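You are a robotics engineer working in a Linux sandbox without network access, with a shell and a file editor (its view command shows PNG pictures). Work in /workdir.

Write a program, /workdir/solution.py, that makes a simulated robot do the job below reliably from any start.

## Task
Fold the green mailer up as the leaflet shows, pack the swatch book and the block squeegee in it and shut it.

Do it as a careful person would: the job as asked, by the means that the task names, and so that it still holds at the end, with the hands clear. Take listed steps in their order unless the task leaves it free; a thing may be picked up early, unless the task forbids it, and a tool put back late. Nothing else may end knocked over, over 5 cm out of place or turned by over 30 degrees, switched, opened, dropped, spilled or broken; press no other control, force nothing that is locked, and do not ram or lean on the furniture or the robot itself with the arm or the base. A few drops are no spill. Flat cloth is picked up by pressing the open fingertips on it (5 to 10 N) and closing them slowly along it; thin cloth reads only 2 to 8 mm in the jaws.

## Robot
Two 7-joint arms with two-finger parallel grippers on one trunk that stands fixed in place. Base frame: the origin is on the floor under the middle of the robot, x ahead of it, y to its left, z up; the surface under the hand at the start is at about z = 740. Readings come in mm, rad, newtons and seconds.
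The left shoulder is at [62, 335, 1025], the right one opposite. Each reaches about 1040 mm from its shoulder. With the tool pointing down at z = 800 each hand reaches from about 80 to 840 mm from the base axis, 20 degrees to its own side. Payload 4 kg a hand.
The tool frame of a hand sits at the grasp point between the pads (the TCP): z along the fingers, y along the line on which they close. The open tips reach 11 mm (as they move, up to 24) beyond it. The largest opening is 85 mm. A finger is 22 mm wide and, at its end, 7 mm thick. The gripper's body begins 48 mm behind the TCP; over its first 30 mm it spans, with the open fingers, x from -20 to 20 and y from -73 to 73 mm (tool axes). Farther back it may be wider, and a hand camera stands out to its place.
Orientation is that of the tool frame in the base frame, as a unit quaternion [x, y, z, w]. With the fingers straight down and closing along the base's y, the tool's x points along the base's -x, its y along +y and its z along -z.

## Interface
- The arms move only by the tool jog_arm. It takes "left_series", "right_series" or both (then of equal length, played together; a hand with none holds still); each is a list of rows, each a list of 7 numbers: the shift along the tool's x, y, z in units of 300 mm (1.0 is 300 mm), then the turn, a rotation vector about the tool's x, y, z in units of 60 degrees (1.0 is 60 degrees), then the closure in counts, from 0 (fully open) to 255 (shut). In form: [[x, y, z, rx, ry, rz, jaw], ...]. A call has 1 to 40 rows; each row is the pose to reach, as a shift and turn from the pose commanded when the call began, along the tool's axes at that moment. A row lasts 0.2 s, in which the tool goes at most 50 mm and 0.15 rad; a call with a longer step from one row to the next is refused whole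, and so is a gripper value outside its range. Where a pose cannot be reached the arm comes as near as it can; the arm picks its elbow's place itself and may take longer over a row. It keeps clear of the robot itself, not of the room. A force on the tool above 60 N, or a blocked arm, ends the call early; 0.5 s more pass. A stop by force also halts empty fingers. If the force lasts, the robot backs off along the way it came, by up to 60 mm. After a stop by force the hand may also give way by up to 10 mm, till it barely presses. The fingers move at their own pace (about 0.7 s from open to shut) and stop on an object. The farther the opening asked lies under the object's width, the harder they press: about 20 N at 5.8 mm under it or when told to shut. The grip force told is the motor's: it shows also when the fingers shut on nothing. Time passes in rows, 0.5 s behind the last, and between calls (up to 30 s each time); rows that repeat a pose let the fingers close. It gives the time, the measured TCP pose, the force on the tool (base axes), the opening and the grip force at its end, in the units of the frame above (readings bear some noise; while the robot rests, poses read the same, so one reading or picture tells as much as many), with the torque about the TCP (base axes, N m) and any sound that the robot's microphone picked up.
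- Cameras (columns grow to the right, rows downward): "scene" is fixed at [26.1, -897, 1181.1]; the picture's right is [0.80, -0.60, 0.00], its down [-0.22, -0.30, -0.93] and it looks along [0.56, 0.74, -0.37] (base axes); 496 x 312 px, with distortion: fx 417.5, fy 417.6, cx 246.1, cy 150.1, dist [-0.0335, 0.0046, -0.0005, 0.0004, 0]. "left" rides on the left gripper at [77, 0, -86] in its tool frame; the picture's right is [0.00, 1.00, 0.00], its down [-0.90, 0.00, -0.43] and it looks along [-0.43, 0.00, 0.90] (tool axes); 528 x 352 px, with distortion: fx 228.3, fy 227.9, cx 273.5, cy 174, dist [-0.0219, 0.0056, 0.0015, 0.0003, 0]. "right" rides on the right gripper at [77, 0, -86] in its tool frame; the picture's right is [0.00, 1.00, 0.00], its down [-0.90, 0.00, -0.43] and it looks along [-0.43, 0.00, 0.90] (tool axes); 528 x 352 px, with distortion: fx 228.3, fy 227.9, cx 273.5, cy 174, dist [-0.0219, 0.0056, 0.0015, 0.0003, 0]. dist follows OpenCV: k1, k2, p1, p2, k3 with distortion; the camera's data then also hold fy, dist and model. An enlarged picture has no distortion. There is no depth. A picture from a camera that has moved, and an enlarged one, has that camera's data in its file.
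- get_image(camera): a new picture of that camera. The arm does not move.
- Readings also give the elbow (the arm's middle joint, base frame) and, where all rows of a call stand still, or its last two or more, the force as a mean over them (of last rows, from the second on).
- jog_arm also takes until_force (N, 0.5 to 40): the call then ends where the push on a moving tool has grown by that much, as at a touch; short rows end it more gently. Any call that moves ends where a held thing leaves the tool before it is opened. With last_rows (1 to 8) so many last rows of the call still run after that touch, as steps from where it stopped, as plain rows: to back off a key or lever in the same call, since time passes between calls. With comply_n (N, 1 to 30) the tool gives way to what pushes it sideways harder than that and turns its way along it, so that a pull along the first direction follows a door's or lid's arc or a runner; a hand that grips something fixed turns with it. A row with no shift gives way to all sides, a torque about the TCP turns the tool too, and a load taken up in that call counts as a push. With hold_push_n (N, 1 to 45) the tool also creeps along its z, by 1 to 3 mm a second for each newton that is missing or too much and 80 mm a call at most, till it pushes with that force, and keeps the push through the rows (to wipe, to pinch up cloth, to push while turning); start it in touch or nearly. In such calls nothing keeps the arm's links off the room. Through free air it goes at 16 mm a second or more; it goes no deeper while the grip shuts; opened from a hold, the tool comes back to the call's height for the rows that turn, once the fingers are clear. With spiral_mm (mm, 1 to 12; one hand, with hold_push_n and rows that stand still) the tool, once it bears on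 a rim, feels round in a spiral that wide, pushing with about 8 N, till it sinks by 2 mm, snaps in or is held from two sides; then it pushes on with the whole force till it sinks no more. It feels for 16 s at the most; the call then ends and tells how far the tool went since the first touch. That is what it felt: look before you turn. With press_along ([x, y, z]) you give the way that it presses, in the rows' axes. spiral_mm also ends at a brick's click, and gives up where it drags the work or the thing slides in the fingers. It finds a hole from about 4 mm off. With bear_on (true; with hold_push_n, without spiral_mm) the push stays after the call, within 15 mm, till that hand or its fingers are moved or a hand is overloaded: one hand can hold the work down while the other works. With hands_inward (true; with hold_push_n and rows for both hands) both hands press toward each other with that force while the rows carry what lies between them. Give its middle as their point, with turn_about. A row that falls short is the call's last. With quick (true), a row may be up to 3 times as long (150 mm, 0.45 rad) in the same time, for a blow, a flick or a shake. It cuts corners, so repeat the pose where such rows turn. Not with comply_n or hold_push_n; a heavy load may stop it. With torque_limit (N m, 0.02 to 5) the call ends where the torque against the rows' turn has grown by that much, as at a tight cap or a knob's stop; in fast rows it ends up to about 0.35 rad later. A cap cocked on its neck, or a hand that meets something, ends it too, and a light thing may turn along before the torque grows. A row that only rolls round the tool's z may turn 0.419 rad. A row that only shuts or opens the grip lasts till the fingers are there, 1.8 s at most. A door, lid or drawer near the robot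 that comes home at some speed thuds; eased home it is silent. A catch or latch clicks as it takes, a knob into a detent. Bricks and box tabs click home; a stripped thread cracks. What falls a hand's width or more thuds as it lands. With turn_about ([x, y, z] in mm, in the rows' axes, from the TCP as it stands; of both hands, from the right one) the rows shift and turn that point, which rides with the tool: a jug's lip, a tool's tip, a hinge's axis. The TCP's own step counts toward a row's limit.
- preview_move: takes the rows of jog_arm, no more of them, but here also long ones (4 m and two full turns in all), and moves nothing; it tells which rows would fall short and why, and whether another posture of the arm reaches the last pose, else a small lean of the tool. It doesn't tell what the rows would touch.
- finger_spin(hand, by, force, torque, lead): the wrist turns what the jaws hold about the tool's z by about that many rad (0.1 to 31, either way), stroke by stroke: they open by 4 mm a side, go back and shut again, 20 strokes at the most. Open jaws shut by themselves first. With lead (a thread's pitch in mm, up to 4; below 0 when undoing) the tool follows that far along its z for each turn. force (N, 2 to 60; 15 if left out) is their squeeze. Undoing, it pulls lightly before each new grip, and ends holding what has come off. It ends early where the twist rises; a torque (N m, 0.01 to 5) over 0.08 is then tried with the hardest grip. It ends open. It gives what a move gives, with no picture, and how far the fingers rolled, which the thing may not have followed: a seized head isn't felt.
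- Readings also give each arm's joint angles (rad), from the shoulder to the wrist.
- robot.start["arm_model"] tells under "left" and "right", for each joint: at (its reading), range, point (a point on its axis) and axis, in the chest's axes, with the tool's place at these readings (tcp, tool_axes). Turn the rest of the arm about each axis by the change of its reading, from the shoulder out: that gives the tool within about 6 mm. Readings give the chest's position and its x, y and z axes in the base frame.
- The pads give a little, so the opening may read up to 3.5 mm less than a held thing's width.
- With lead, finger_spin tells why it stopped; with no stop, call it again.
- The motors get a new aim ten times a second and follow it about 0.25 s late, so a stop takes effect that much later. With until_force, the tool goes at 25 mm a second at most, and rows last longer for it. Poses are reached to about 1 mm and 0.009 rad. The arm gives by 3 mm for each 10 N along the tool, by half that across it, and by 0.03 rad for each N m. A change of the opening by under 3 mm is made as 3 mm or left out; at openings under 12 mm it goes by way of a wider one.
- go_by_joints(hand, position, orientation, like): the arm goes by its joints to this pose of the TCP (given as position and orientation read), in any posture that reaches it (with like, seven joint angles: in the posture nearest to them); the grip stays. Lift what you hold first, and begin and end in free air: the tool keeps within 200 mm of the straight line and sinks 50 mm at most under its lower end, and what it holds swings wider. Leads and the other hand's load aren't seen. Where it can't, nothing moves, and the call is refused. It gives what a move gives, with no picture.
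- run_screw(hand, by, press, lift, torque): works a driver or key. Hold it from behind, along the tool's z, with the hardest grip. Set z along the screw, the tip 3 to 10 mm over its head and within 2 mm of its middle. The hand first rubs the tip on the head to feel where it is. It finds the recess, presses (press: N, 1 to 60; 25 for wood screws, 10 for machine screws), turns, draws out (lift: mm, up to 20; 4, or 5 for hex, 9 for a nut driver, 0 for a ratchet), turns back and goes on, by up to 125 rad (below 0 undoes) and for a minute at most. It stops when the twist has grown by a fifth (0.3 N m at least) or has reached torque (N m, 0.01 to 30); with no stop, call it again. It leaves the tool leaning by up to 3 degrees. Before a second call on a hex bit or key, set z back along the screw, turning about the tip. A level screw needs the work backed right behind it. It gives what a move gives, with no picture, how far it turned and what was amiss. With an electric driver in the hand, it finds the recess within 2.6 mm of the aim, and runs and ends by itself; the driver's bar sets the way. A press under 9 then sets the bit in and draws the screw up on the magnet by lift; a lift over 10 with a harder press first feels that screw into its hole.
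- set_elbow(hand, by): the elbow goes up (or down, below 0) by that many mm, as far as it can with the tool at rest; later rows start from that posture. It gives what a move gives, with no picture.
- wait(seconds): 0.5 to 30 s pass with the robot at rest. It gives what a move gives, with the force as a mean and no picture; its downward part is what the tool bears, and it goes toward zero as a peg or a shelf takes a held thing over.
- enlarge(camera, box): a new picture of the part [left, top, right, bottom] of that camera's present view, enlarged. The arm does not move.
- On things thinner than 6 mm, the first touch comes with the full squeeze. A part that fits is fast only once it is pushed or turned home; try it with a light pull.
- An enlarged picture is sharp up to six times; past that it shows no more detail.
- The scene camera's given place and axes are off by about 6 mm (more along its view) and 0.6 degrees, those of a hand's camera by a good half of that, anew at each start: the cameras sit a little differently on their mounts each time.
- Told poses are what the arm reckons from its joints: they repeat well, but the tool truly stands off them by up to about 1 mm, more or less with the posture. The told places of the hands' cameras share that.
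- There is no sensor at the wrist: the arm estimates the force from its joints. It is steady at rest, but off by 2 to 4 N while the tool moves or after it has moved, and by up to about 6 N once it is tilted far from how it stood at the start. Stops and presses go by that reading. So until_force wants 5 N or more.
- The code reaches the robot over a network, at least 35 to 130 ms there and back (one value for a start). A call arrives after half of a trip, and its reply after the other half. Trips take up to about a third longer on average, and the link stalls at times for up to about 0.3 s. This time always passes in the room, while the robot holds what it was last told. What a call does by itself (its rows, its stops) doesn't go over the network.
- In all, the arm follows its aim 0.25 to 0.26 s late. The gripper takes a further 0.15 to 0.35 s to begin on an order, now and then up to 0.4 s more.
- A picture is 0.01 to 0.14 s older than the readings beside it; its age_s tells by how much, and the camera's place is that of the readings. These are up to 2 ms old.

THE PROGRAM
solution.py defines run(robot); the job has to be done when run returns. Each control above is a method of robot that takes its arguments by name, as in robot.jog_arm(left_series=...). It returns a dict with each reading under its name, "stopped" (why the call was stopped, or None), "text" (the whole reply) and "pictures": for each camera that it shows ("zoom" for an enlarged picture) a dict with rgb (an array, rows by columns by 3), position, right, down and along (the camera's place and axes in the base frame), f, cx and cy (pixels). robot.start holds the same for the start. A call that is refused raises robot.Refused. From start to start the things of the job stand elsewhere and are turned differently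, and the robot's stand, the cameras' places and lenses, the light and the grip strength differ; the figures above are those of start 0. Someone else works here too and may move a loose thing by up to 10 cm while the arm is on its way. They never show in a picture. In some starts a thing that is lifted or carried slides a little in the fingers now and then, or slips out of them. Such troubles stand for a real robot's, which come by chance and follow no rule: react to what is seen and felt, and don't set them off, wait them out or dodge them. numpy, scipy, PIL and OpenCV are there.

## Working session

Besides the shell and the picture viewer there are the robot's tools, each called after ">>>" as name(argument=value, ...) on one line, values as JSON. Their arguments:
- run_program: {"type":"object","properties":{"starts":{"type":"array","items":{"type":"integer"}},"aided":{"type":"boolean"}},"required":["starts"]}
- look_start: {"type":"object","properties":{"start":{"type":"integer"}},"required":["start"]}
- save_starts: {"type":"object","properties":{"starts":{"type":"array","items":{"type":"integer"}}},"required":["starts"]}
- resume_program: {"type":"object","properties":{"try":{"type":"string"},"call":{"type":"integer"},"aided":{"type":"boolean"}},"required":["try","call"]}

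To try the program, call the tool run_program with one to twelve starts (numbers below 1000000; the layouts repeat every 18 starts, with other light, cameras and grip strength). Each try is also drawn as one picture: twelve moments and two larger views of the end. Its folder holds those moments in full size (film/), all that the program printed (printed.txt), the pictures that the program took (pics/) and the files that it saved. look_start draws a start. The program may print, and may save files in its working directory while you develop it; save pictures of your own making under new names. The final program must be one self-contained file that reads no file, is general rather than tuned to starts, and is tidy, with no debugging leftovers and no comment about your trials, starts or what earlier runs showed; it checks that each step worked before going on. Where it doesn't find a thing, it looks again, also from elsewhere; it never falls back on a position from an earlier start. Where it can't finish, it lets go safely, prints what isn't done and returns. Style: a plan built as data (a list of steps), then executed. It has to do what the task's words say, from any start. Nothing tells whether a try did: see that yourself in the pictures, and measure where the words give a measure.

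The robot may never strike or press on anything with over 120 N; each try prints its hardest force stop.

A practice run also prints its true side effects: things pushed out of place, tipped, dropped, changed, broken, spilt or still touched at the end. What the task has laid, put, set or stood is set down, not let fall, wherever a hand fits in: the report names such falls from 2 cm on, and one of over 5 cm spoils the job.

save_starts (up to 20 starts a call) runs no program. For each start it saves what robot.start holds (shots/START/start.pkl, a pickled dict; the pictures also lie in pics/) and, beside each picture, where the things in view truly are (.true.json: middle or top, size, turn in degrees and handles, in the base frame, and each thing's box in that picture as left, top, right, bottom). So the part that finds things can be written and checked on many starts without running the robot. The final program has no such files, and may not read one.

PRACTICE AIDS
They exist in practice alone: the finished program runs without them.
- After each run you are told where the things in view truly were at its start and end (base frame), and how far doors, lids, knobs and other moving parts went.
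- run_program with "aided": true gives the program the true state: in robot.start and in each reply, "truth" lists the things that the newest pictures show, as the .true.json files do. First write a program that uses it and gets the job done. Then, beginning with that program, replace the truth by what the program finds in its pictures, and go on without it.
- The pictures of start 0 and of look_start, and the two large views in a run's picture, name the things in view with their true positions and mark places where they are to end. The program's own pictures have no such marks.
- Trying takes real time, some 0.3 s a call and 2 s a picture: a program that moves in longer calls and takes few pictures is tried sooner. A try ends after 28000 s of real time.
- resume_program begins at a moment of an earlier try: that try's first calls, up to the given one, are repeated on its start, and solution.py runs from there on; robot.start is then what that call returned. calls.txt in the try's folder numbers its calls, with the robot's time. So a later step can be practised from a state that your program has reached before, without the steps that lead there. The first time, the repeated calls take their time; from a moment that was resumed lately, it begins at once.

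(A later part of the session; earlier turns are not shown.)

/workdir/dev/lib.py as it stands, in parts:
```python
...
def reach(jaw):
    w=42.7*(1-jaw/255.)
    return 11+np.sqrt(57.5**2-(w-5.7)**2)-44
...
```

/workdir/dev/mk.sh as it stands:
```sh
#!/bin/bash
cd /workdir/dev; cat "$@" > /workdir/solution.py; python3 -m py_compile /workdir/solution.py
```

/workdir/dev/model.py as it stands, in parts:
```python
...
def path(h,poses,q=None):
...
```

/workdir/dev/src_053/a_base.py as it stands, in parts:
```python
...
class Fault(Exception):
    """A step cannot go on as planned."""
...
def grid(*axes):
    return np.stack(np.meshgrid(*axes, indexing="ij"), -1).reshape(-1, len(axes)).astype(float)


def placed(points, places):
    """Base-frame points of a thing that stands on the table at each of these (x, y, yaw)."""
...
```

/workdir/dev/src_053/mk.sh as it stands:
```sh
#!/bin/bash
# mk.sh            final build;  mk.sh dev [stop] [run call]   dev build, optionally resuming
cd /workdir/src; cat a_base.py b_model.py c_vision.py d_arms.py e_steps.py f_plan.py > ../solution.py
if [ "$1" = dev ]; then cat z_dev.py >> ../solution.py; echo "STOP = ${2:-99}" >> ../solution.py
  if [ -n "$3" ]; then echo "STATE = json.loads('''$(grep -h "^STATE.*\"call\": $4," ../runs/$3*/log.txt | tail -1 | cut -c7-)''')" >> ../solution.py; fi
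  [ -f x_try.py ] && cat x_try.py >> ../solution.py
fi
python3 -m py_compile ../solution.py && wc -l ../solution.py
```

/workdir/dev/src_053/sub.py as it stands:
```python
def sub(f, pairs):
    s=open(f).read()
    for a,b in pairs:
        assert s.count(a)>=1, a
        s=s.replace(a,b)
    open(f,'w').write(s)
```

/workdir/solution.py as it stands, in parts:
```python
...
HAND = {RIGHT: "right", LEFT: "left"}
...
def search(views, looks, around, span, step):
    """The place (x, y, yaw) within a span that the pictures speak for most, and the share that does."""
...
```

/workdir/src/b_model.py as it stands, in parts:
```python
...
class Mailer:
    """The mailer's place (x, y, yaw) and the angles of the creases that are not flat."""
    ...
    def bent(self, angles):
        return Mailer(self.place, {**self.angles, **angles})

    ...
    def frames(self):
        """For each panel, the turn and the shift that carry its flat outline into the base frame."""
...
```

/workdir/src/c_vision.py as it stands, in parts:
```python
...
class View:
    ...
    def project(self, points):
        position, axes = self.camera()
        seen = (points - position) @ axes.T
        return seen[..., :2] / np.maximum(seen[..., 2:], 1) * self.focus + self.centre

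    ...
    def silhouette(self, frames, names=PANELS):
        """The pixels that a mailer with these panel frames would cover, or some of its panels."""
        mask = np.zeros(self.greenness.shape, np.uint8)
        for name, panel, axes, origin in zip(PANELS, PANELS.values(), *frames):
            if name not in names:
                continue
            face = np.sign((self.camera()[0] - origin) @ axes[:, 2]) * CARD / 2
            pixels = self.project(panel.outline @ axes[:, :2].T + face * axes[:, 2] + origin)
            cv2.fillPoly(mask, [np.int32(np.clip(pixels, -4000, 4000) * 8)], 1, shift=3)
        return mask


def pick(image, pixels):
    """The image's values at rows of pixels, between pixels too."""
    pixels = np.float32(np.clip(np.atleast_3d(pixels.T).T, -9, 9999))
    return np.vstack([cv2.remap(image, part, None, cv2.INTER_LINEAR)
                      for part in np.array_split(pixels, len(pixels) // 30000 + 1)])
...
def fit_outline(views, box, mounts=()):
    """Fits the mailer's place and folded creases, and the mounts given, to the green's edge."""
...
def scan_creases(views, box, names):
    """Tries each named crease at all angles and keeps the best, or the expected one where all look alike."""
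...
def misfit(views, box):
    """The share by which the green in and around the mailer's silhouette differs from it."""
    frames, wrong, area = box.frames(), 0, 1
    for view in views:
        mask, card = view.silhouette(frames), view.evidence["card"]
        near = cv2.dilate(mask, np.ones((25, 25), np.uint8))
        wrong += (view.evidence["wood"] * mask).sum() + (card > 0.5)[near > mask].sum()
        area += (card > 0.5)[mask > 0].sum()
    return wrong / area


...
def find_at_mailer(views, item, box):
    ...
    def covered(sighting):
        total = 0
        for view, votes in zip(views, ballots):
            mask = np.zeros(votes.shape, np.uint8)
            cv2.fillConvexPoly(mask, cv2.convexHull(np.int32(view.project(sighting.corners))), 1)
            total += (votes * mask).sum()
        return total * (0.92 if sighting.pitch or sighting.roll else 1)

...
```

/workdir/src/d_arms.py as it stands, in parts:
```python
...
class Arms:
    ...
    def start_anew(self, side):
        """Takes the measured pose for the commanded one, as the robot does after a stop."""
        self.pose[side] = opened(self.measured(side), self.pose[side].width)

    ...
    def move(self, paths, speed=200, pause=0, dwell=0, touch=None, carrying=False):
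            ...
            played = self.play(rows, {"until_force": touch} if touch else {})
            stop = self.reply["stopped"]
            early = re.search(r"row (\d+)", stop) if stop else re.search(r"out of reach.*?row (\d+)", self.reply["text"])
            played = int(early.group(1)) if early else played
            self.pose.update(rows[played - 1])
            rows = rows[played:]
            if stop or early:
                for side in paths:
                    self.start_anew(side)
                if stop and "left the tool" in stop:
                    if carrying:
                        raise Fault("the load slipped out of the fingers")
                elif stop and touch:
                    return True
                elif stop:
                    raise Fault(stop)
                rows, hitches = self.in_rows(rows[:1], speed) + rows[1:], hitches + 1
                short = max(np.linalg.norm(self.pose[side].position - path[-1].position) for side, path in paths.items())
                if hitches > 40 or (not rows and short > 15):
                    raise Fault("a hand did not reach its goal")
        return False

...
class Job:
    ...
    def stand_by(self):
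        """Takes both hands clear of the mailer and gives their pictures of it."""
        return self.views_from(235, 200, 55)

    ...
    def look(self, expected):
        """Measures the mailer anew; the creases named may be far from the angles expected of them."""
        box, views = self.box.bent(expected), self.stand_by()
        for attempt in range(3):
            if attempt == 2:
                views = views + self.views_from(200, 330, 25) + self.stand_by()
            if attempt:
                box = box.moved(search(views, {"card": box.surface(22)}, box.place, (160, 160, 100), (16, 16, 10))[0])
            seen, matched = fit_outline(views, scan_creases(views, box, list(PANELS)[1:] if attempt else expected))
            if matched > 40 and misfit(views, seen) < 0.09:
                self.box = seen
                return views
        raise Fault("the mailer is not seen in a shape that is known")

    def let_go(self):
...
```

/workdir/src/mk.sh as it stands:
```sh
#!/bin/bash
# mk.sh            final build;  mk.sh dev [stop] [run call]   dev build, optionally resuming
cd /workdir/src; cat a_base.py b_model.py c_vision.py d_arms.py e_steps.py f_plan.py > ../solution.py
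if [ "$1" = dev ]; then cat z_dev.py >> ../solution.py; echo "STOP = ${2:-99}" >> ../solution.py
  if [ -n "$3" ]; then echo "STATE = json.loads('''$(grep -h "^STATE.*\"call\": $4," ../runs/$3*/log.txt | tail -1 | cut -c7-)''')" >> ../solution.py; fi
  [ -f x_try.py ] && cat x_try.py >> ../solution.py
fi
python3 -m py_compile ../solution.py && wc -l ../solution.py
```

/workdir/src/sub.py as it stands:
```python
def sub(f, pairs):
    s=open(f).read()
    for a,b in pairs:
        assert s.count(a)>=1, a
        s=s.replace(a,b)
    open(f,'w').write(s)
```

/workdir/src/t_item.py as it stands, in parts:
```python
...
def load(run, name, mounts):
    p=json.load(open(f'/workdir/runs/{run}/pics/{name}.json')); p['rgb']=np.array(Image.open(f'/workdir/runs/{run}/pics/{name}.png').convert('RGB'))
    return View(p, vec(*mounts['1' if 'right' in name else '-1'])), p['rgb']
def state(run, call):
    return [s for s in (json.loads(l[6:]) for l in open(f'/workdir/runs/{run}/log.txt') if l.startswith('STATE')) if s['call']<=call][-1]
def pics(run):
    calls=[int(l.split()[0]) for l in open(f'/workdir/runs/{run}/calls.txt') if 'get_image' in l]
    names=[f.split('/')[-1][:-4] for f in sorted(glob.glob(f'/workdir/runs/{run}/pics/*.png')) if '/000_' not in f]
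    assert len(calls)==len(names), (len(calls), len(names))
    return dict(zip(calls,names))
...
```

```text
truly, parts that move: green mailer left lid wing turns from 90 (shut) to 0 (open) degrees: 0 at the start, -0.1 to 172 on the way, 92.9 at the end; green mailer left back ear turns from 90 (shut) to 0 (open) degrees: 0 at the start, -75.6 to 172 on the way, 89.5 at the end; green mailer lid turns from 90 (shut) to 0 (open) degrees: -0 at the start, -72.5 to 91.4 on the way, 91.3 at the end; green mailer tuck flap turns from 90 (shut) to 0 (open) degrees: -0 at the start, -22 to 122.5 on the way, 88.2 at the end; green mailer front wall turns from 90 (shut) to 0 (open) degrees: 0 at the start, 0 to 158.4 on the way, 89.3 at the end; green mailer right front ear turns from 90 (shut) to 0 (open) degrees: -0 at the start, -69.3 to 172 on the way, 89.5 at the end; green mailer back wall turns from 90 (shut) to 0 (open) degrees: -0 at the start, -0.1 to 161.8 on the way, 91.1 at the end; green mailer left wall top turns from 90 (shut) to 0 (open) degrees: 0 at the start, -0.2 to 98.7 on the way, 92.2 at the end
DONE

start 109: the program ran to its end; ended at 602 s after 307 calls; force stops 0; side effects: none; picture: runs/065_start109/film.png
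truly, at the start (base frame, mm): green mailer middle [494.0, -57.0, 741.0], turned -25.0 degrees; swatch book middle [359.0, 186.0, 749.0], turned 172.0 degrees; green mailer inside top [495.0, -53.0, 743.0], turned -25.0 degrees; block squeegee middle [518.0, -344.0, 748.0], turned -1.0 degrees; green mailer left back ear middle [425.0, 69.0, 741.0], turned to 0.0 degrees (shut 90.0, open 0.0); green mailer left lid wing middle [471.0, 144.0, 741.0], turned to 0.0 degrees (shut 90.0, open 0.0); green mailer back wall middle [530.0, 23.0, 741.0], turned to -0.0 degrees (shut 90.0, open 0.0); green mailer left outer wall middle [381.0, -5.0, 741.0], turned to -0.0 degrees (shut 90.0, open 0.0); green mailer lid middle [566.0, 100.0, 741.0], turned to -0.0 degrees (shut 90.0, open 0.0); green mailer left wall top middle [350.0, 9.0, 741.0], turned to 0.0 degrees (shut 90.0, open 0.0); green mailer left inner wall middle [320.0, 23.0, 741.0], turned to 0.0 degrees (shut 90.0, open 0.0); green mailer tuck flap middle [600.0, 174.0, 741.0], turned to -0.0 degrees (shut 90.0, open 0.0); green mailer left front ear middle [354.0, -87.0, 741.0], turned to -0.0 degrees (shut 90.0, open 0.0); green mailer right lid wing middle [661.0, 57.0, 741.0], turned to 0.0 degrees (shut 90.0, open 0.0); green mailer right back ear middle [634.0, -27.0, 741.0], turned to 0.0 degrees (shut 90.0, open 0.0); green mailer front wall middle [458.0, -136.0, 741.0], turned to 0.0 degrees (shut 90.0, open 0.0)
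truly, at the end (base frame, mm): green mailer right wall top middle [471.0, -97.0, 802.0], turned to 93.3 degrees (shut 90.0, open 0.0); green mailer left wall top middle [475.0, 83.0, 802.0], turned to 92.6 degrees (shut 90.0, open 0.0); green mailer right outer wall middle [470.0, -100.0, 772.0], turned to 89.6 degrees (shut 90.0, open 0.0); green mailer left outer wall middle [475.0, 87.0, 772.0], turned to 89.6 degrees (shut 90.0, open 0.0); green mailer right lid wing middle [471.0, -89.0, 778.0], turned to 89.0 degrees (shut 90.0, open 0.0); green mailer right inner wall middle [471.0, -93.0, 772.0], turned to 86.1 degrees (shut 90.0, open 0.0); green mailer left lid wing middle [476.0, 75.0, 778.0], turned to 91.3 degrees (shut 90.0, open 0.0); green mailer left inner wall middle [475.0, 80.0, 772.0], turned to 86.7 degrees (shut 90.0, open 0.0); green mailer lid middle [473.0, -7.0, 800.0], turned to 91.3 degrees (shut 90.0, open 0.0); green mailer back wall middle [529.0, -8.0, 772.0], turned to 91.1 degrees (shut 90.0, open 0.0); green mailer front wall middle [416.0, -5.0, 772.0], turned to 89.3 degrees (shut 90.0, open 0.0); leaflet middle [836.0, 40.0, 873.0], turned -98.0 degrees; ball of twine middle [845.0, 420.0, 775.0], turned -90.0 degrees
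truly, parts that move: green mailer left back ear turns from 90 (shut) to 0 (open) degrees: 0 at the start, -76.2 to 172 on the way, 89.5 at the end; green mailer left lid wing turns from 90 (shut) to 0 (open) degrees: 0 at the start, -0.8 to 172 on the way, 91.3 at the end; green mailer back wall turns from 90 (shut) to 0 (open) degrees: -0 at the start, -0.1 to 162 on the way, 91.1 at the end; green mailer left outer wall turns from 90 (shut) to 0 (open) degrees: -0 at the start, -2 to 90.4 on the way, 89.6 at the end; green mailer lid turns from 90 (shut) to 0 (open) degrees: -0 at the start, -72.1 to 91.3 on the way, 91.3 at the end; green mailer left wall top turns from 90 (shut) to 0 (open) degrees: 0 at the start, -0.4 to 98.9 on the way, 92.6 at the end; green mailer left inner wall turns from 90 (shut) to 0 (open) degrees: 0 at the start, 0 to 109.4 on the way, 86.7 at the end; green mailer tuck flap turns from 90 (shut) to 0 (open) degrees: -0 at the start, -22 to 124.7 on the way, 88.3 at the end
DONE

start 110: the program ran to its end; ended at 640 s after 331 calls; force stops 0; side effects: none; picture: runs/065_start110/film.png
truly, at the start (base frame, mm): green mailer middle [525.0, 70.0, 741.0], turned 108.0 degrees; swatch book middle [420.0, 403.0, 749.0], turned -158.0 degrees; green mailer inside top [521.0, 69.0, 743.0], turned 108.0 degrees; block squeegee middle [628.0, -201.0, 748.0], turned -67.0 degrees; green mailer right inner wall middle [465.0, 251.0, 741.0], turned to 0.0 degrees (shut 90.0, open 0.0); green mailer right wall top middle [475.0, 220.0, 741.0], turned to 0.0 degrees (shut 90.0, open 0.0); green mailer right outer wall middle [486.0, 188.0, 741.0], turned to -0.0 degrees (shut 90.0, open 0.0); green mailer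 right front ear middle [570.0, 206.0, 741.0], turned to -0.0 degrees (shut 90.0, open 0.0); green mailer right back ear middle [407.0, 152.0, 741.0], turned to 0.0 degrees (shut 90.0, open 0.0); green mailer left back ear middle [480.0, -66.0, 741.0], turned to 0.0 degrees (shut 90.0, open 0.0); green mailer left lid wing middle [394.0, -84.0, 741.0], turned to 0.0 degrees (shut 90.0, open 0.0); green mailer left outer wall middle [564.0, -48.0, 741.0], turned to -0.0 degrees (shut 90.0, open 0.0); green mailer back wall middle [442.0, 42.0, 741.0], turned to -0.0 degrees (shut 90.0, open 0.0); green mailer left wall top middle [575.0, -80.0, 741.0], turned to 0.0 degrees (shut 90.0, open 0.0); green mailer front wall middle [607.0, 97.0, 741.0], turned to 0.0 degrees (shut 90.0, open 0.0); green mailer lid middle [361.0, 16.0, 741.0], turned to -0.0 degrees (shut 90.0, open 0.0)
truly, at the end (base frame, mm): green mailer right wall top middle [465.0, -94.0, 802.0], turned to 93.0 degrees (shut 90.0, open 0.0); green mailer left wall top middle [467.0, 86.0, 802.0], turned to 92.3 degrees (shut 90.0, open 0.0); green mailer right outer wall middle [465.0, -97.0, 772.0], turned to 89.6 degrees (shut 90.0, open 0.0); green mailer right lid wing middle [466.0, -86.0, 778.0], turned to 89.0 degrees (shut 90.0, open 0.0); green mailer left outer wall middle [467.0, 90.0, 772.0], turned to 89.6 degrees (shut 90.0, open 0.0); green mailer right inner wall middle [465.0, -90.0, 772.0], turned to 86.4 degrees (shut 90.0, open 0.0); green mailer left lid wing middle [468.0, 78.0, 778.0], turned to 91.3 degrees (shut 90.0, open 0.0); green mailer left inner wall middle [467.0, 83.0, 772.0], turned to 87.0 degrees (shut 90.0, open 0.0); green mailer lid middle [466.0, -4.0, 800.0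], turned to 91.4 degrees (shut 90.0, open 0.0); green mailer back wall middle [522.0, -4.0, 772.0], turned to 91.0 degrees (shut 90.0, open 0.0); green mailer front wall middle [409.0, -3.0, 772.0], turned to 89.3 degrees (shut 90.0, open 0.0)
truly, parts that move: green mailer right inner wall turns from 90 (shut) to 0 (open) degrees: 0 at the start, 0 to 108.9 on the way, 86.4 at the end; green mailer right wall top turns from 90 (shut) to 0 (open) degrees: 0 at the start, -0.4 to 99 on the way, 93 at the end; green mailer right outer wall turns from 90 (shut) to 0 (open) degrees: -0 at the start, -0 to 90.4 on the way, 89.6 at the end; green mailer right front ear turns from 90 (shut) to 0 (open) degrees: -0 at the start, -73.3 to 172 on the way, 89.6 at the end; green mailer right back ear turns from 90 (shut) to 0 (open) degrees: 0 at the start, -76.1 to 172 on the way, 89.6 at the end; green mailer left back ear turns from 90 (shut) to 0 (open) degrees: 0 at the start, -76.1 to 172 on the way, 89.5 at the end; green mailer left lid wing turns from 90 (shut) to 0 (open) degrees: 0 at the start, -0.1 to 172 on the way, 91.3 at the end; green mailer left outer wall turns from 90 (shut) to 0 (open) degrees: -0 at the start, -2.8 to 90.4 on the way, 89.6 at the end
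DONE

start 111: the program ran to its end; ended at 616 s after 311 calls; force stops 0; side effects: none; picture: runs/065_start111/film.png
truly, at the start (base frame, mm): green mailer middle [580.0, 0.0, 741.0], turned -8.0 degrees; swatch book middle [469.0, 356.0, 749.0], turned -170.0 degrees; green mailer inside top [581.0, 4.0, 743.0], turned -8.0 degrees; block squeegee middle [488.0, -357.0, 748.0], turned 107.0 degrees; green mailer tuck flap middle [615.0, 252.0, 741.0], turned to -0.0 degrees (shut 90.0, open 0.0); green mailer left lid wing middle [500.0, 186.0, 741.0], turned to 0.0 degrees (shut 90.0, open 0.0); green mailer front wall middle [568.0, -85.0, 741.0], turned to 0.0 degrees (shut 90.0, open 0.0); green mailer left front ear middle [454.0, -68.0, 741.0], turned to -0.0 degrees (shut 90.0, open 0.0); green mailer lid middle [604.0, 171.0, 741.0], turned to -0.0 degrees (shut 90.0, open 0.0); green mailer right front ear middle [682.0, -100.0, 741.0], turned to -0.0 degrees (shut 90.0, open 0.0); green mailer left back ear middle [478.0, 101.0, 741.0], turned to 0.0 degrees (shut 90.0, open 0.0); green mailer left outer wall middle [457.0, 18.0, 741.0], turned to -0.0 degrees (shut 90.0, open 0.0); green mailer back wall middle [592.0, 87.0, 741.0], turned to -0.0 degrees (shut 90.0, open 0.0); green mailer right lid wing middle [707.0, 157.0, 741.0], turned to 0.0 degrees (shut 90.0, open 0.0); green mailer left wall top middle [424.0, 22.0, 741.0], turned to -0.0 degrees (shut 90.0, open 0.0); green mailer left inner wall middle [391.0, 27.0, 741.0], turned to -0.0 degrees (shut 90.0, open 0.0)
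truly, at the end (base frame, mm): green mailer left wall top middle [493.0, 87.0, 802.0], turned to 92.0 degrees (shut 90.0, open 0.0); green mailer right wall top middle [493.0, -93.0, 802.0], turned to 93.0 degrees (shut 90.0, open 0.0); green mailer left outer wall middle [493.0, 91.0, 772.0], turned to 89.6 degrees (shut 90.0, open 0.0); green mailer right outer wall middle [493.0, -96.0, 772.0], turned to 89.6 degrees (shut 90.0, open 0.0); green mailer left lid wing middle [494.0, 78.0, 778.0], turned to 93.0 degrees (shut 90.0, open 0.0); green mailer left inner wall middle [493.0, 84.0, 772.0], turned to 87.3 degrees (shut 90.0, open 0.0); green mailer right lid wing middle [494.0, -85.0, 778.0], turned to 89.0 degrees (shut 90.0, open 0.0); green mailer right inner wall middle [493.0, -89.0, 772.0], turned to 86.3 degrees (shut 90.0, open 0.0); green mailer lid middle [494.0, -3.0, 800.0], turned to 91.4 degrees (shut 90.0, open 0.0); green mailer front wall middle [436.0, -3.0, 772.0], turned to 89.3 degrees (shut 90.0, open 0.0); green mailer back wall middle [549.0, -3.0, 772.0], turned to 91.0 degrees (shut 90.0, open 0.0)
truly, parts that move: green mailer tuck flap turns from 90 (shut) to 0 (open) degrees: -0 at the start, -22 to 123.3 on the way, 88.2 at the end; green mailer left lid wing turns from 90 (shut) to 0 (open) degrees: 0 at the start, -1.1 to 172 on the way, 93 at the end; green mailer front wall turns from 90 (shut) to 0 (open) degrees: 0 at the start, 0 to 158.9 on the way, 89.3 at the end; green mailer left front ear turns from 90 (shut) to 0 (open) degrees: -0 at the start, -70.7 to 172 on the way, 89.5 at the end; green mailer lid turns from 90 (shut) to 0 (open) degrees: -0 at the start, -71.4 to 91.4 on the way, 91.4 at the end; green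 mailer right front ear turns from 90 (shut) to 0 (open) degrees: -0 at the start, -70.7 to 172 on the way, 89.5 at the end; green mailer left back ear turns from 90 (shut) to 0 (open) degrees: 0 at the start, -77.4 to 172 on the way, 89.5 at the end; green mailer left outer wall turns from 90 (shut) to 0 (open) degrees: -0 at the start, -2.6 to 90.4 on the way, 89.6 at the end
lay the blank out: the swatch book slipped out of the fingers
DONE
```

```bash
cd /workdir; cut -c1-230 runs/065_start104/steps.txt | grep -v "left the tool"; ls runs/065_start104/pics | tail -12; for r in runs/065*; do echo $r $(grep -o " m\[[^]]*\]" $r/steps.txt | tr -d ' m[]' | tr '\n' ' '); done
```

```text
[2] 16s 0 take_posture F1  
[125] 229s 1 lay_out F24 [536.  -49.2   3.8] e[-3.   0.8 -0.2] n223 m[0.017, 0.016, 0.016] [[472, -219, 142], [472, -220, 142], [472, -219, 142], [472, -220, 142], [473, -104, 142], [504, -16, 142], [519, 2, 94], [533, 0, 47], [53
[137] 248s 2 calibrate F4 [539.9 -50.    3.8] e[ 0.9  0.  -0.2] n1226 m[0.013]  [ 0.1  3.2 -0.2 -0.1  0.1 -0.1] [-2.2  3.9  0.4 -0.6  0.3  0.4] 
[153] 282s 3 raise_front_wall F27 [540.3 -50.    3.9] e[ 0.3 -0.  -0.1] n361 m[0.014]  fw=92/90 rfe=-39/-35 lfe=-38/-35 
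[178] 339s 4 raise_back_wall F33 [541.4 -53.6   3. ] e[ 0.4 -0.6 -0. ] n305 m[0.019]  fw=94/80 bw=92/94 l=3/-2 f=-9/3 rbe=-40/-37 lbe=-40/-37 
[186] 356s 5 turn_to_front F4 [474.3  -1.  -89.7] e[ 0.3 -1.   0.3] n282 m[0.021]  
[207] 390s 6 fold_ears F7 [473.7  -0.4 -89.5] e[-0.3 -0.4  0.5] n276 m[0.022]  lfe=89/91 lbe=90/91 
[228] 422s 7 fold_ears F5 [474.    0.1 -89.3] e[ 0.  -0.9 -0.3] n290 m[0.019]  rfe=89/92 rbe=89/91 
    241 roll_side_wall  heard: click, click
[248] 461s 8 roll_side_wall F23 [474.7   2.1 -89. ] e[0.7 1.1 0. ] n299 m[0.016]  row=91/90 rwt=89/93 riw=90/86 
    261 roll_side_wall  heard: click, click
[268] 500s 9 roll_side_wall F26 [474.3   1.9 -88.8] e[ 0.3 -0.1  0.2] n310 m[0.014]  low=91/90 lwt=90/93 liw=90/86 
[281] 523s 10 open_lid F6 [473.9   2.3 -88.6] e[0.9 0.3 0.4] n301 m[0.014]  bw=87/89 l=-33/-36 
     seen uv[0.1 1.7] z12 fl3 p0 r0 yaw0 sh0.63 true uv[ 0.8 -0. ] z12 yaw-0 tilt0
[300] 560s 11 pack F8 [475.    2.8 -88.5] e[ 1.  -0.2  0.5] n307 m[0.016]  
     seen uv[0.1 3.7] z28 fl20 p0 r0 yaw0 sh0.75 true uv[-1.3  0.2] z29 yaw0 tilt0
[319] 603s 12 pack F5 [474.8   2.7 -88.4] e[ 0.8 -0.3  0.6] n296 m[0.065]  
[337] 641s 13 fold_flap F5 [474.8   2.7 -88.4] e[-3.2  2.7 -0.4] n900 m[0.123, 0.117, 0.119]  l=-32/-18 f=7/66 !! x
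375_right.json
375_right.png
376_left.json
376_left.png
378_right.json
378_right.png
379_left.json
379_left.png
382_right.json
382_right.png
383_left.json
383_left.png
runs/065_start100 0.011,0.012,0.012 0.011 0.013 0.018 0.037 0.032 0.022 0.022 0.023 0.033 0.036 0.049 0.055 0.05 0.021
runs/065_start101 0.022,0.023,0.024 0.012 0.012 0.017 0.04 0.03 0.018 0.017 0.023 0.02 0.023 0.023 0.039 0.067 0.066 0.015
runs/065_start102 0.032,0.028,0.028 0.009 0.011 0.013 0.043 0.031 0.018 0.018 0.02 0.035 0.036 0.05 0.053 0.054 0.01
runs/065_start103 0.011,0.013,0.013 0.012 0.013 0.017 0.023 0.016 0.016 0.01 0.01 0.014 0.016 0.034 0.067 0.064 0.016
runs/065_start104 0.017,0.016,0.016 0.013 0.014 0.019 0.021 0.022 0.019 0.016 0.014 0.014 0.016 0.065 0.123,0.117,0.119
runs/065_start105 0.018,0.018,0.018 0.012 0.014 0.018 0.039 0.028 0.018 0.016 0.018 0.027 0.025 0.034 0.048 0.044 0.018
runs/065_start106 0.016,0.017,0.018 0.01 0.01 0.015 0.02 0.014 0.017 0.014 0.007 0.021 0.023 0.034 0.04 0.038 0.011
runs/065_start107 0.012,0.013 0.01 0.013 0.017 0.044 0.034 0.02 0.018 0.021 0.031 0.038 0.052 0.065 0.061 0.013
runs/065_start108 0.046,0.061,0.06 0.011 0.011 0.014 0.021 0.018 0.019 0.019 0.011 0.025 0.026 0.036 0.044 0.039 0.012
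runs/065_start109 0.027,0.026,0.026 0.014 0.014 0.016 0.022 0.018 0.02 0.021 0.016 0.032 0.034 0.051 0.061 0.056 0.015
runs/065_start110 0.012,0.016,0.016 0.01 0.011 0.016 0.016 0.02 0.017 0.016 0.019 0.024 0.025 0.042 0.066 0.054 0.011
runs/065_start111 0.036 0.034,0.033,0.035 0.013 0.013 0.017 0.018 0.016 0.016 0.017 0.013 0.012 0.014 0.028 0.061 0.052 0.024
```

```bash
cd /workdir/src; cat t_item.py; ls ../runs/065_start104/pics | tail -22 | tr '\n' ' '; grep STATE ../runs/065_start104/log.txt | tail -1 | cut -c1-200
```

```text
import sys, json, glob
sys.path.insert(0,'/workdir')
from PIL import Image
src=''.join(open(f'/workdir/src/{n}.py').read() for n in ('a_base','b_model','c_vision')); exec(src)
def load(run, name, mounts):
    p=json.load(open(f'/workdir/runs/{run}/pics/{name}.json')); p['rgb']=np.array(Image.open(f'/workdir/runs/{run}/pics/{name}.png').convert('RGB'))
    return View(p, vec(*mounts['1' if 'right' in name else '-1'])), p['rgb']
def state(run, call):
    return [s for s in (json.loads(l[6:]) for l in open(f'/workdir/runs/{run}/log.txt') if l.startswith('STATE')) if s['call']<=call][-1]
def pics(run):
    calls=[int(l.split()[0]) for l in open(f'/workdir/runs/{run}/calls.txt') if 'get_image' in l]
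    names=[f.split('/')[-1][:-4] for f in sorted(glob.glob(f'/workdir/runs/{run}/pics/*.png')) if '/000_' not in f]
    assert len(calls)==len(names), (len(calls), len(names))
    return dict(zip(calls,names))
if __name__=='__main__':
    run='062_start2'; S=state(run,265); P=pics(run)
    V=[load(run,P[c],S['mounts']) for c in sorted(P) if c<=265][-3:]
    rows=[np.hstack([rgb[20:230,100:440] for v,rgb in V]), np.hstack([np.uint8(np.dstack([(v.evidence['squeegee'][20:230,100:440].clip(-1,1)+1)*127]*3)) for v,rgb in V])]
    Image.fromarray(np.vstack(rows)).save('/workdir/dev/v.png')
355_right.json 355_right.png 356_left.json 356_left.png 358_right.json 358_right.png 360_right.json 360_right.png 362_right.json 362_right.png 375_right.json 375_right.png 376_left.json 376_left.png 378_right.json 378_right.png 379_left.json 379_left.png 382_right.json 382_right.png 383_left.json 383_left.png STATE {"step": 13, "call": 337, "ok": false, "place": [474.8056302371575, 2.68841399857009, -88.4238344208828], "angles": {"front wall": 91.27850853978018, "right front ear": 87.10358767415681, "left 
```

```bash
cd /workdir/src; cat > t_mis.py <<'E'
from t_item import *
run='065_start104'; S=state(run,337); P=pics(run)
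V=[load(run,P[c],S['mounts']) for c in sorted(P)][-6:]
box=Mailer(S['place'],S['angles']).bent({'lid':-18,'flap':66})
rows=[]
for v,rgb in V[:4]:
    m=v.silhouette(box.frames()); card=v.evidence['card']; near=cv2.dilate(m,np.ones((25,25),np.uint8))
    o=rgb.copy()//2; o[(v.evidence['wood']>.5)&(m>0)]=(255,0,0); o[(card>.5)&(near>m)]=(0,255,255)
    rows.append(np.hstack([rgb,o]))
Image.fromarray(np.vstack(rows[:3])).save('/workdir/dev/v.png')
print(misfit([v for v,_ in V[:2]],box))
E
python3 t_mis.py
```

```text
0.24636248040824868
```

View /workdir/dev/v.png

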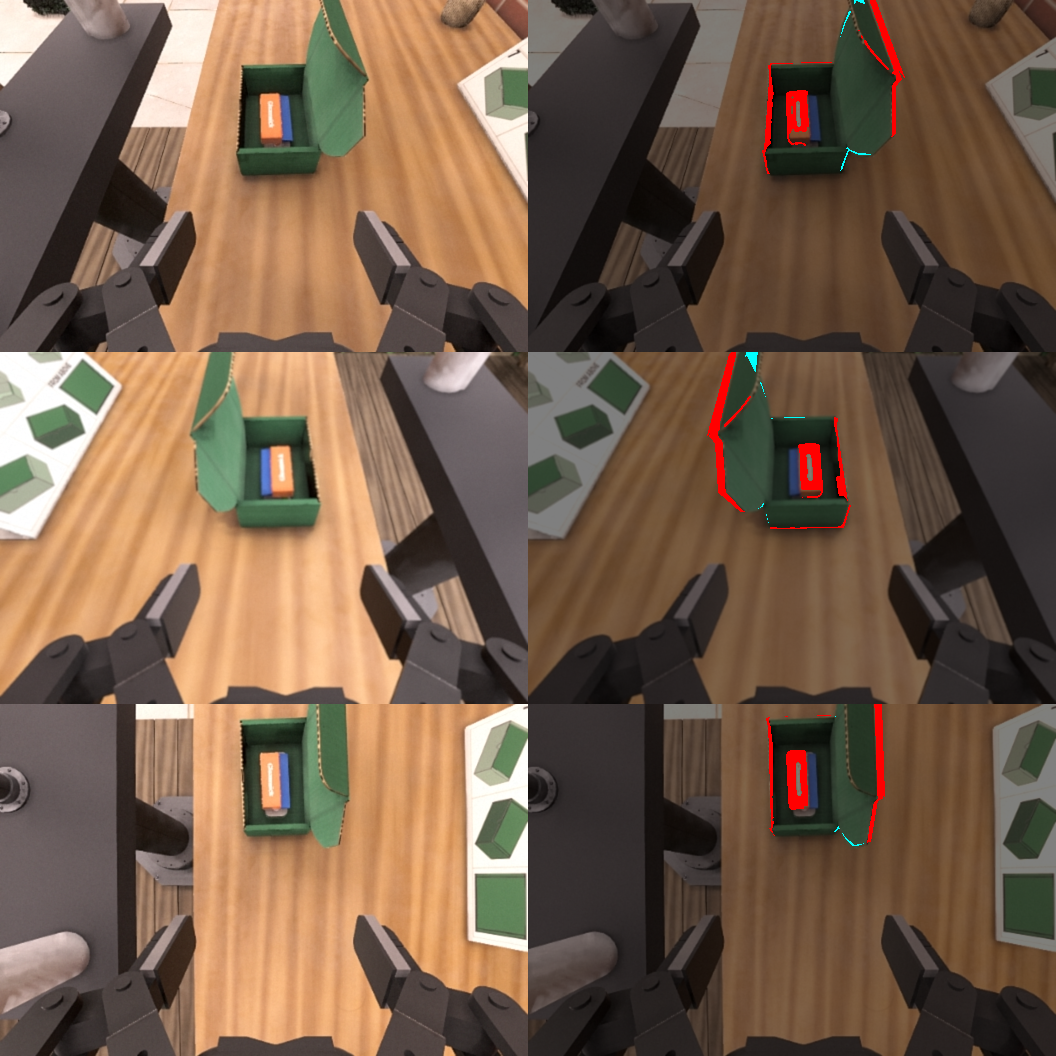

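```bash
cd /workdir/src; python3 - <<'E'
from sub import sub
sub('c_vision.py', [
('''            cv2.fillPoly(mask, [np.int32(np.clip(pixels, -4000, 4000) * 8)], 1, shift=3)
        return mask
''', '''            cv2.fillPoly(mask, [np.int32(np.clip(pixels, -4000, 4000) * 8)], 1, shift=3)
        return mask

    def hull(self, corners):
        """The pixels that a solid with these corners would cover."""
        mask = np.zeros(self.greenness.shape, np.uint8)
        return cv2.fillConvexPoly(mask, cv2.convexHull(np.int32(np.clip(self.project(corners), -4000, 4000))), 1)
'''),
('''    """The share by which the green in and around the mailer's silhouette differs from it."""
    frames, wrong, area = box.frames(), 0, 1
''', '''    """The share by which the green in and around the mailer's silhouette differs from it, the items' room aside."""
    frames, wrong, area = box.frames(), 0, 1
    room = placed(grid([-70, 70], [-35, 35], [0, 42]), box.place)
'''),
('''(view.evidence["wood"] * mask).sum() + (card''', '''view.evidence["wood"][mask > view.hull(room)].sum() + (card'''),
('''        total = 0
        for view, votes in zip(views, ballots):
            mask = np.zeros(votes.shape, np.uint8)
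            cv2.fillConvexPoly(mask, cv2.convexHull(np.int32(view.project(sighting.corners))), 1)
            total += (votes * mask).sum()
''', '''        total = sum((votes * view.hull(sighting.corners)).sum() for view, votes in zip(views, ballots))
'''),
])
sub('d_arms.py', [
('''        box, views = self.box.bent(expected), self.stand_by()
''', '''        box, views, best, least = self.box.bent(expected), self.stand_by(), None, 0.2
'''),
('''            if matched > 40 and misfit(views, seen) < 0.09:
                self.box = seen
                return views
        raise Fault("the mailer is not seen in a shape that is known")
''', '''            wrong = misfit(views, seen) + 0.02 * attempt
            if matched > 40 and wrong < least:
                best, least = seen, wrong
            if least < 0.09:
                break
        if best is None:
            raise Fault("the mailer is not seen in a shape that is known")
        self.box = best
'''),
])
E
cat > t_mis.py <<'E'
from t_item import *
import os
for run in sorted(os.path.basename(r) for r in glob.glob('/workdir/runs/065*')):
    P=pics(run); out=[]
    for S in (json.loads(l[6:]) for l in open(f'/workdir/runs/{run}/log.txt') if l.startswith('STATE')):
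        if S['step'] not in (5,10,13,14): continue
        V=[load(run,P[c],S['mounts'])[0] for c in sorted(P) if c<=S['call']][-2:]
        box=Mailer(S['place'],S['angles'])
        if not S['ok']:
            e={'lid':-17,'flap':67}; box,_=fit_outline(V,scan_creases(V,box.bent(e),e))
        out.append(round(float(misfit(V,box)),3))
    print(run,out)
E
python3 t_mis.py; cd ..; for r in runs/065*; do echo $r; grep -h "!!\|seen" $r/steps.txt | grep -v "seen uv\[.\{1,14\}\] z\(12\|28\) fl" | cut -c1-220;  done; grep -h "lay_out" runs/065*/steps.txt | sed 's/.*m\[[^]]*\]//' | cut -c1-260
```

```text
065_start100 [0.037, 0.033, 0.035, 0.03]
065_start101 [0.04, 0.02, 0.046, 0.043]
065_start102 [0.043, 0.035, 0.033, 0.036]
065_start103 [0.023, 0.014, 0.037, 0.031]
065_start104 [0.021, 0.014, 0.041]
065_start105 [0.039, 0.027, 0.033, 0.029]
065_start106 [0.02, 0.021, 0.024, 0.022]
065_start107 [0.044, 0.031, 0.044, 0.036]
065_start108 [0.021, 0.025, 0.027, 0.021]
065_start109 [0.022, 0.032, 0.036, 0.032]
065_start110 [0.016, 0.024, 0.046, 0.033]
065_start111 [0.018, 0.012, 0.039, 0.031]
runs/065_start100
runs/065_start101
[265] 504s 12 pack F3 [462.6  -1.8 -88.5] e[0.6 0.2 0.5] n307 m[0.023]  !! the load slipped out of the fingers
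     seen None true uv[392.  184.4] z8 yaw27 tilt0
runs/065_start102
runs/065_start103
runs/065_start104
[337] 641s 13 fold_flap F5 [474.8   2.7 -88.4] e[-3.2  2.7 -0.4] n900 m[0.123, 0.117, 0.119]  l=-32/-18 f=7/66 !! x
runs/065_start105
runs/065_start106
runs/065_start107
runs/065_start108
runs/065_start109
runs/065_start110
runs/065_start111
[16] 32s 1 lay_out F6 [580.2  -4.3  -8.2] e[ 0.2 -4.3 -0.2] n205 m[0.036] [[587, 40, -8]] !! the swatch book slipped out of the fingers
 [[435, -6, -124], [435, -6, -124], [479, -6, -77], [472, 0, -24], [472, -1, -2]] 
 [[493, 5, -95], [493, 5, -95], [493, 5, -95], [482, 2, -51], [477, -3, -6], [475, -2, -1]] 
 [[427, 113, -106], [427, 113, -106], [448, 33, -106], [444, -11, -60], [467, -6, -8], [466, -3, -1]] 
 [[525, -106, 163], [525, -106, 163], [530, -25, 163], [527, 1, 112], [543, -4, 65], [542, -3, 15], [538, -2, 2]] 
 [[472, -219, 142], [472, -220, 142], [472, -219, 142], [472, -220, 142], [473, -104, 142], [504, -16, 142], [519, 2, 94], [533, 0, 47], [533, -4, 4]] 
 [[539, -64, -151], [539, -64, -151], [492, -15, -152], [485, -3, -99], [480, -12, -52], [488, -6, -5]] 
 [[539, -117, -130], [539, -117, -130], [532, -22, -130], [543, -1, -85], [540, 6, -36], [530, 3, -3]] 
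 [[487, -11, 4], [487, -10, 4]] 
 [[509, -177, -9], [509, -177, -9], [483, -96, -9], [478, -19, -8], [475, -5, 0]] 
 [[516, -17, -24], [517, -17, -24], [486, -3, -2]] 
 [[481, 52, 109], [481, 52, 109], [520, 10, 108], [546, -6, 60], [538, -7, 7], [535, -2, 1]] 
 [[587, 40, -8]] !! the swatch book slipped out of the fingers
 [[586, 40, -8], [586, 41, -8], [574, 6, 0]] 
```

```bash
cd /workdir; for r in runs/065*; do echo $r $(grep -c "click, click" $r/steps.txt) $(grep "heard" $r/steps.txt | grep -v "click, click" | cut -c1-100); grep -h " 15 shut_lid" $r/steps.txt | sed 's/.*m\[/m[/' ; done; grep -h "left the tool\|out of reach" runs/065*/steps.txt | awk '{print $2}' | sort | uniq -c
```

```text
runs/065_start100 2
m[0.021]  l=86/91 f=94/88 
runs/065_start101 2
m[0.015]  l=90/91 f=88/88 
runs/065_start102 2
m[0.01]  l=110/91 f=88/88 
runs/065_start103 2
m[0.016]  l=90/92 f=84/88 
runs/065_start104 2
runs/065_start105 2
m[0.018]  l=85/92 f=88/88 rw=68/89 
runs/065_start106 2
m[0.011]  l=85/92 f=88/88 
runs/065_start107 2
m[0.013]  l=89/91 f=88/88 rw=77/89 
runs/065_start108 2
m[0.012]  l=89/91 f=83/88 
runs/065_start109 2
m[0.015]  l=89/91 f=88/88 
runs/065_start110 2
m[0.011]  l=109/91 f=88/88 
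runs/065_start111 2
m[0.024]  l=85/91 f=86/88 
      1 carry
      4 shut_lid
```

View /workdir/runs/065_start106/film.png

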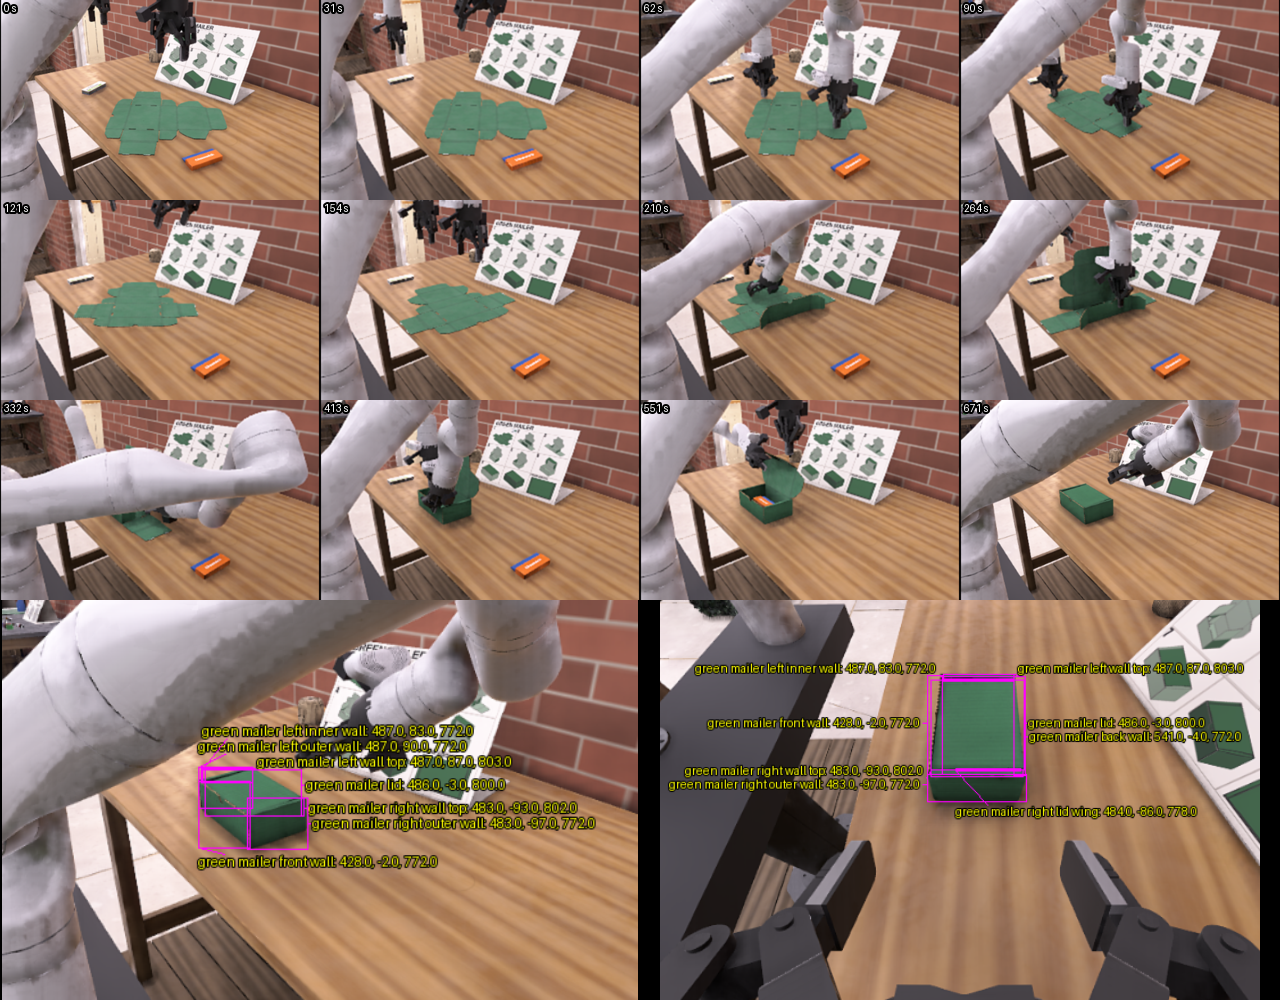

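```bash
cd /workdir/src; ./mk.sh; cd ..; python3 -m pyflakes solution.py 2>&1 | head; awk 'length>120{print NR": "length}' solution.py; python3 - <<'E'
import ast,re,collections
src=open('/workdir/solution.py').read(); t=ast.parse(src)
names=collections.Counter(re.findall(r'[A-Za-z_]\w*',src))
for n in ast.walk(t):
    if isinstance(n,(ast.FunctionDef,ast.ClassDef)) and names[n.name]<2: print('unused',n.name)
    if isinstance(n,ast.Name) and isinstance(n.ctx,ast.Store) and names[n.id]<2: print('unused var',n.id)
    if isinstance(n,ast.FunctionDef):
        used={m.id for m in ast.walk(n) if isinstance(m,ast.Name) and isinstance(m.ctx,ast.Load)}
        for a in n.args.args:
            if a.arg not in used and a.arg!='self': print('unused arg',n.name,a.arg)
        for m in ast.walk(n):
            if isinstance(m,ast.Name) and isinstance(m.ctx,ast.Store) and m.id not in used and m.id!='_': print('unused local',n.name,m.id)
E
grep -n "#" solution.py | grep -v "# ---" | cut -c1-160; grep -n "open(\|truth\|print(" solution.py
```

```text
1341 ../solution.py
python3.13: No module named pyflakes
513: 121
528: 121
unused run
90:HUB = vec(0, 45, 0)  # middle of the flat blank
202:# colour: the evidence for any part of it; looks: each kind of evidence with the points where it is expected
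203:# floor: the height at which it lies when packed
216:MOUNT_SPREAD = vec(4, 4, 4, 0.008, 0.008, 0.008)  # how far a camera may sit off its given place (mm, rad)
569:        self.places = {}  # of the items, by name
570:        self.middle = 475.0  # the x at which the hands work
571:        self.loads = {}  # the items that the hands have taken up, by side
572:        self.begun = set()  # the names of the items that have been on their way into the mailer
632:GRIP_HEIGHT = 3  # of the fingertips over an item's underside
633:CROSSING = 78  # the height of an item's underside as it passes over a wall
770:POSTURE = [-0.3, 0.55, -0.9, 1.5, 0.45, 1.35, 1.0]  # leaves the wrists room to turn the cameras inward
831:# Fingertips slip on the big panels when they turn the blank, so they press on the small ones far from its middle.
895:ON_TABLE = -3  # the height to aim at for a fingertip that is to bear on the table, lest it ride up on the card
1070:        # An ear that stands back would be pushed end-on, so the finger draws its tip outward at first.
1077:# The outer finger's u and z, the hand's lean and its opening.  The dip at a lean of 62 creases the wall's top
1078:# before its inner part, so that the tabs come down low enough to find their slots.
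1107:        for _ in range(5):  # the tabs may stick on the base; each new squeeze takes them farther
1214:        swing_wing(job, side, slope, 0, 60, 30)  # pushed while its crease is new, it would twist the whole mailer
1225:    swing_wing(job, RIGHT, slope, 95, 55, 85)  # the long pinch has set this one past square
1263:        arms.one(LEFT, box.tips((-10, -33, 77), upright, 44), speed=40, dwell=1)  # wide jaws would let the flap out
1274:# folds: for each crease that a step moves, the angle expected of it and the least and most that will do
1275:# check: a further look, which gives what is amiss or None
627:                print(f"the {HAND[side]} hand was held up while letting go: {fault}")
1328:        print(f"{step.name}: {amiss}")
1339:            print(f"Gave up: {fault}. Not done:", "; ".join(rest.name for rest in PLAN[number:]))
1341:    print("The mailer is folded, packed and shut.")
```

```bash
cd /workdir/src; python3 - <<'E'
from sub import sub
sub('d_arms.py', [
('''            early = re.search(r"row (\\d+)", stop) if stop else re.search(r"out of reach.*?row (\\d+)", self.reply["text"])
''', '''            early = re.search(r"row (\\d+)" if stop else r"out of reach.*?row (\\d+)", stop or self.reply["text"])
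'''),
('''                short = max(np.linalg.norm(self.pose[side].position - path[-1].position) for side, path in paths.items())
''', '''                short = max(np.linalg.norm(self.pose[side].position - paths[side][-1].position) for side in paths)
'''),
('''        self.start_anew(side)

    def check_commanded''', '''        self.start_anew(side)
        if np.linalg.norm(self.pose[side].position - pose.position) > 15:
            raise Fault(f"the {HAND[side]} hand did not reach its goal")

    def check_commanded'''),
])
E
./mk.sh; cd ..; awk 'length>120{print NR": "length}' solution.py; cp -r src dev/src_066
```

```text
1343 ../solution.py
```

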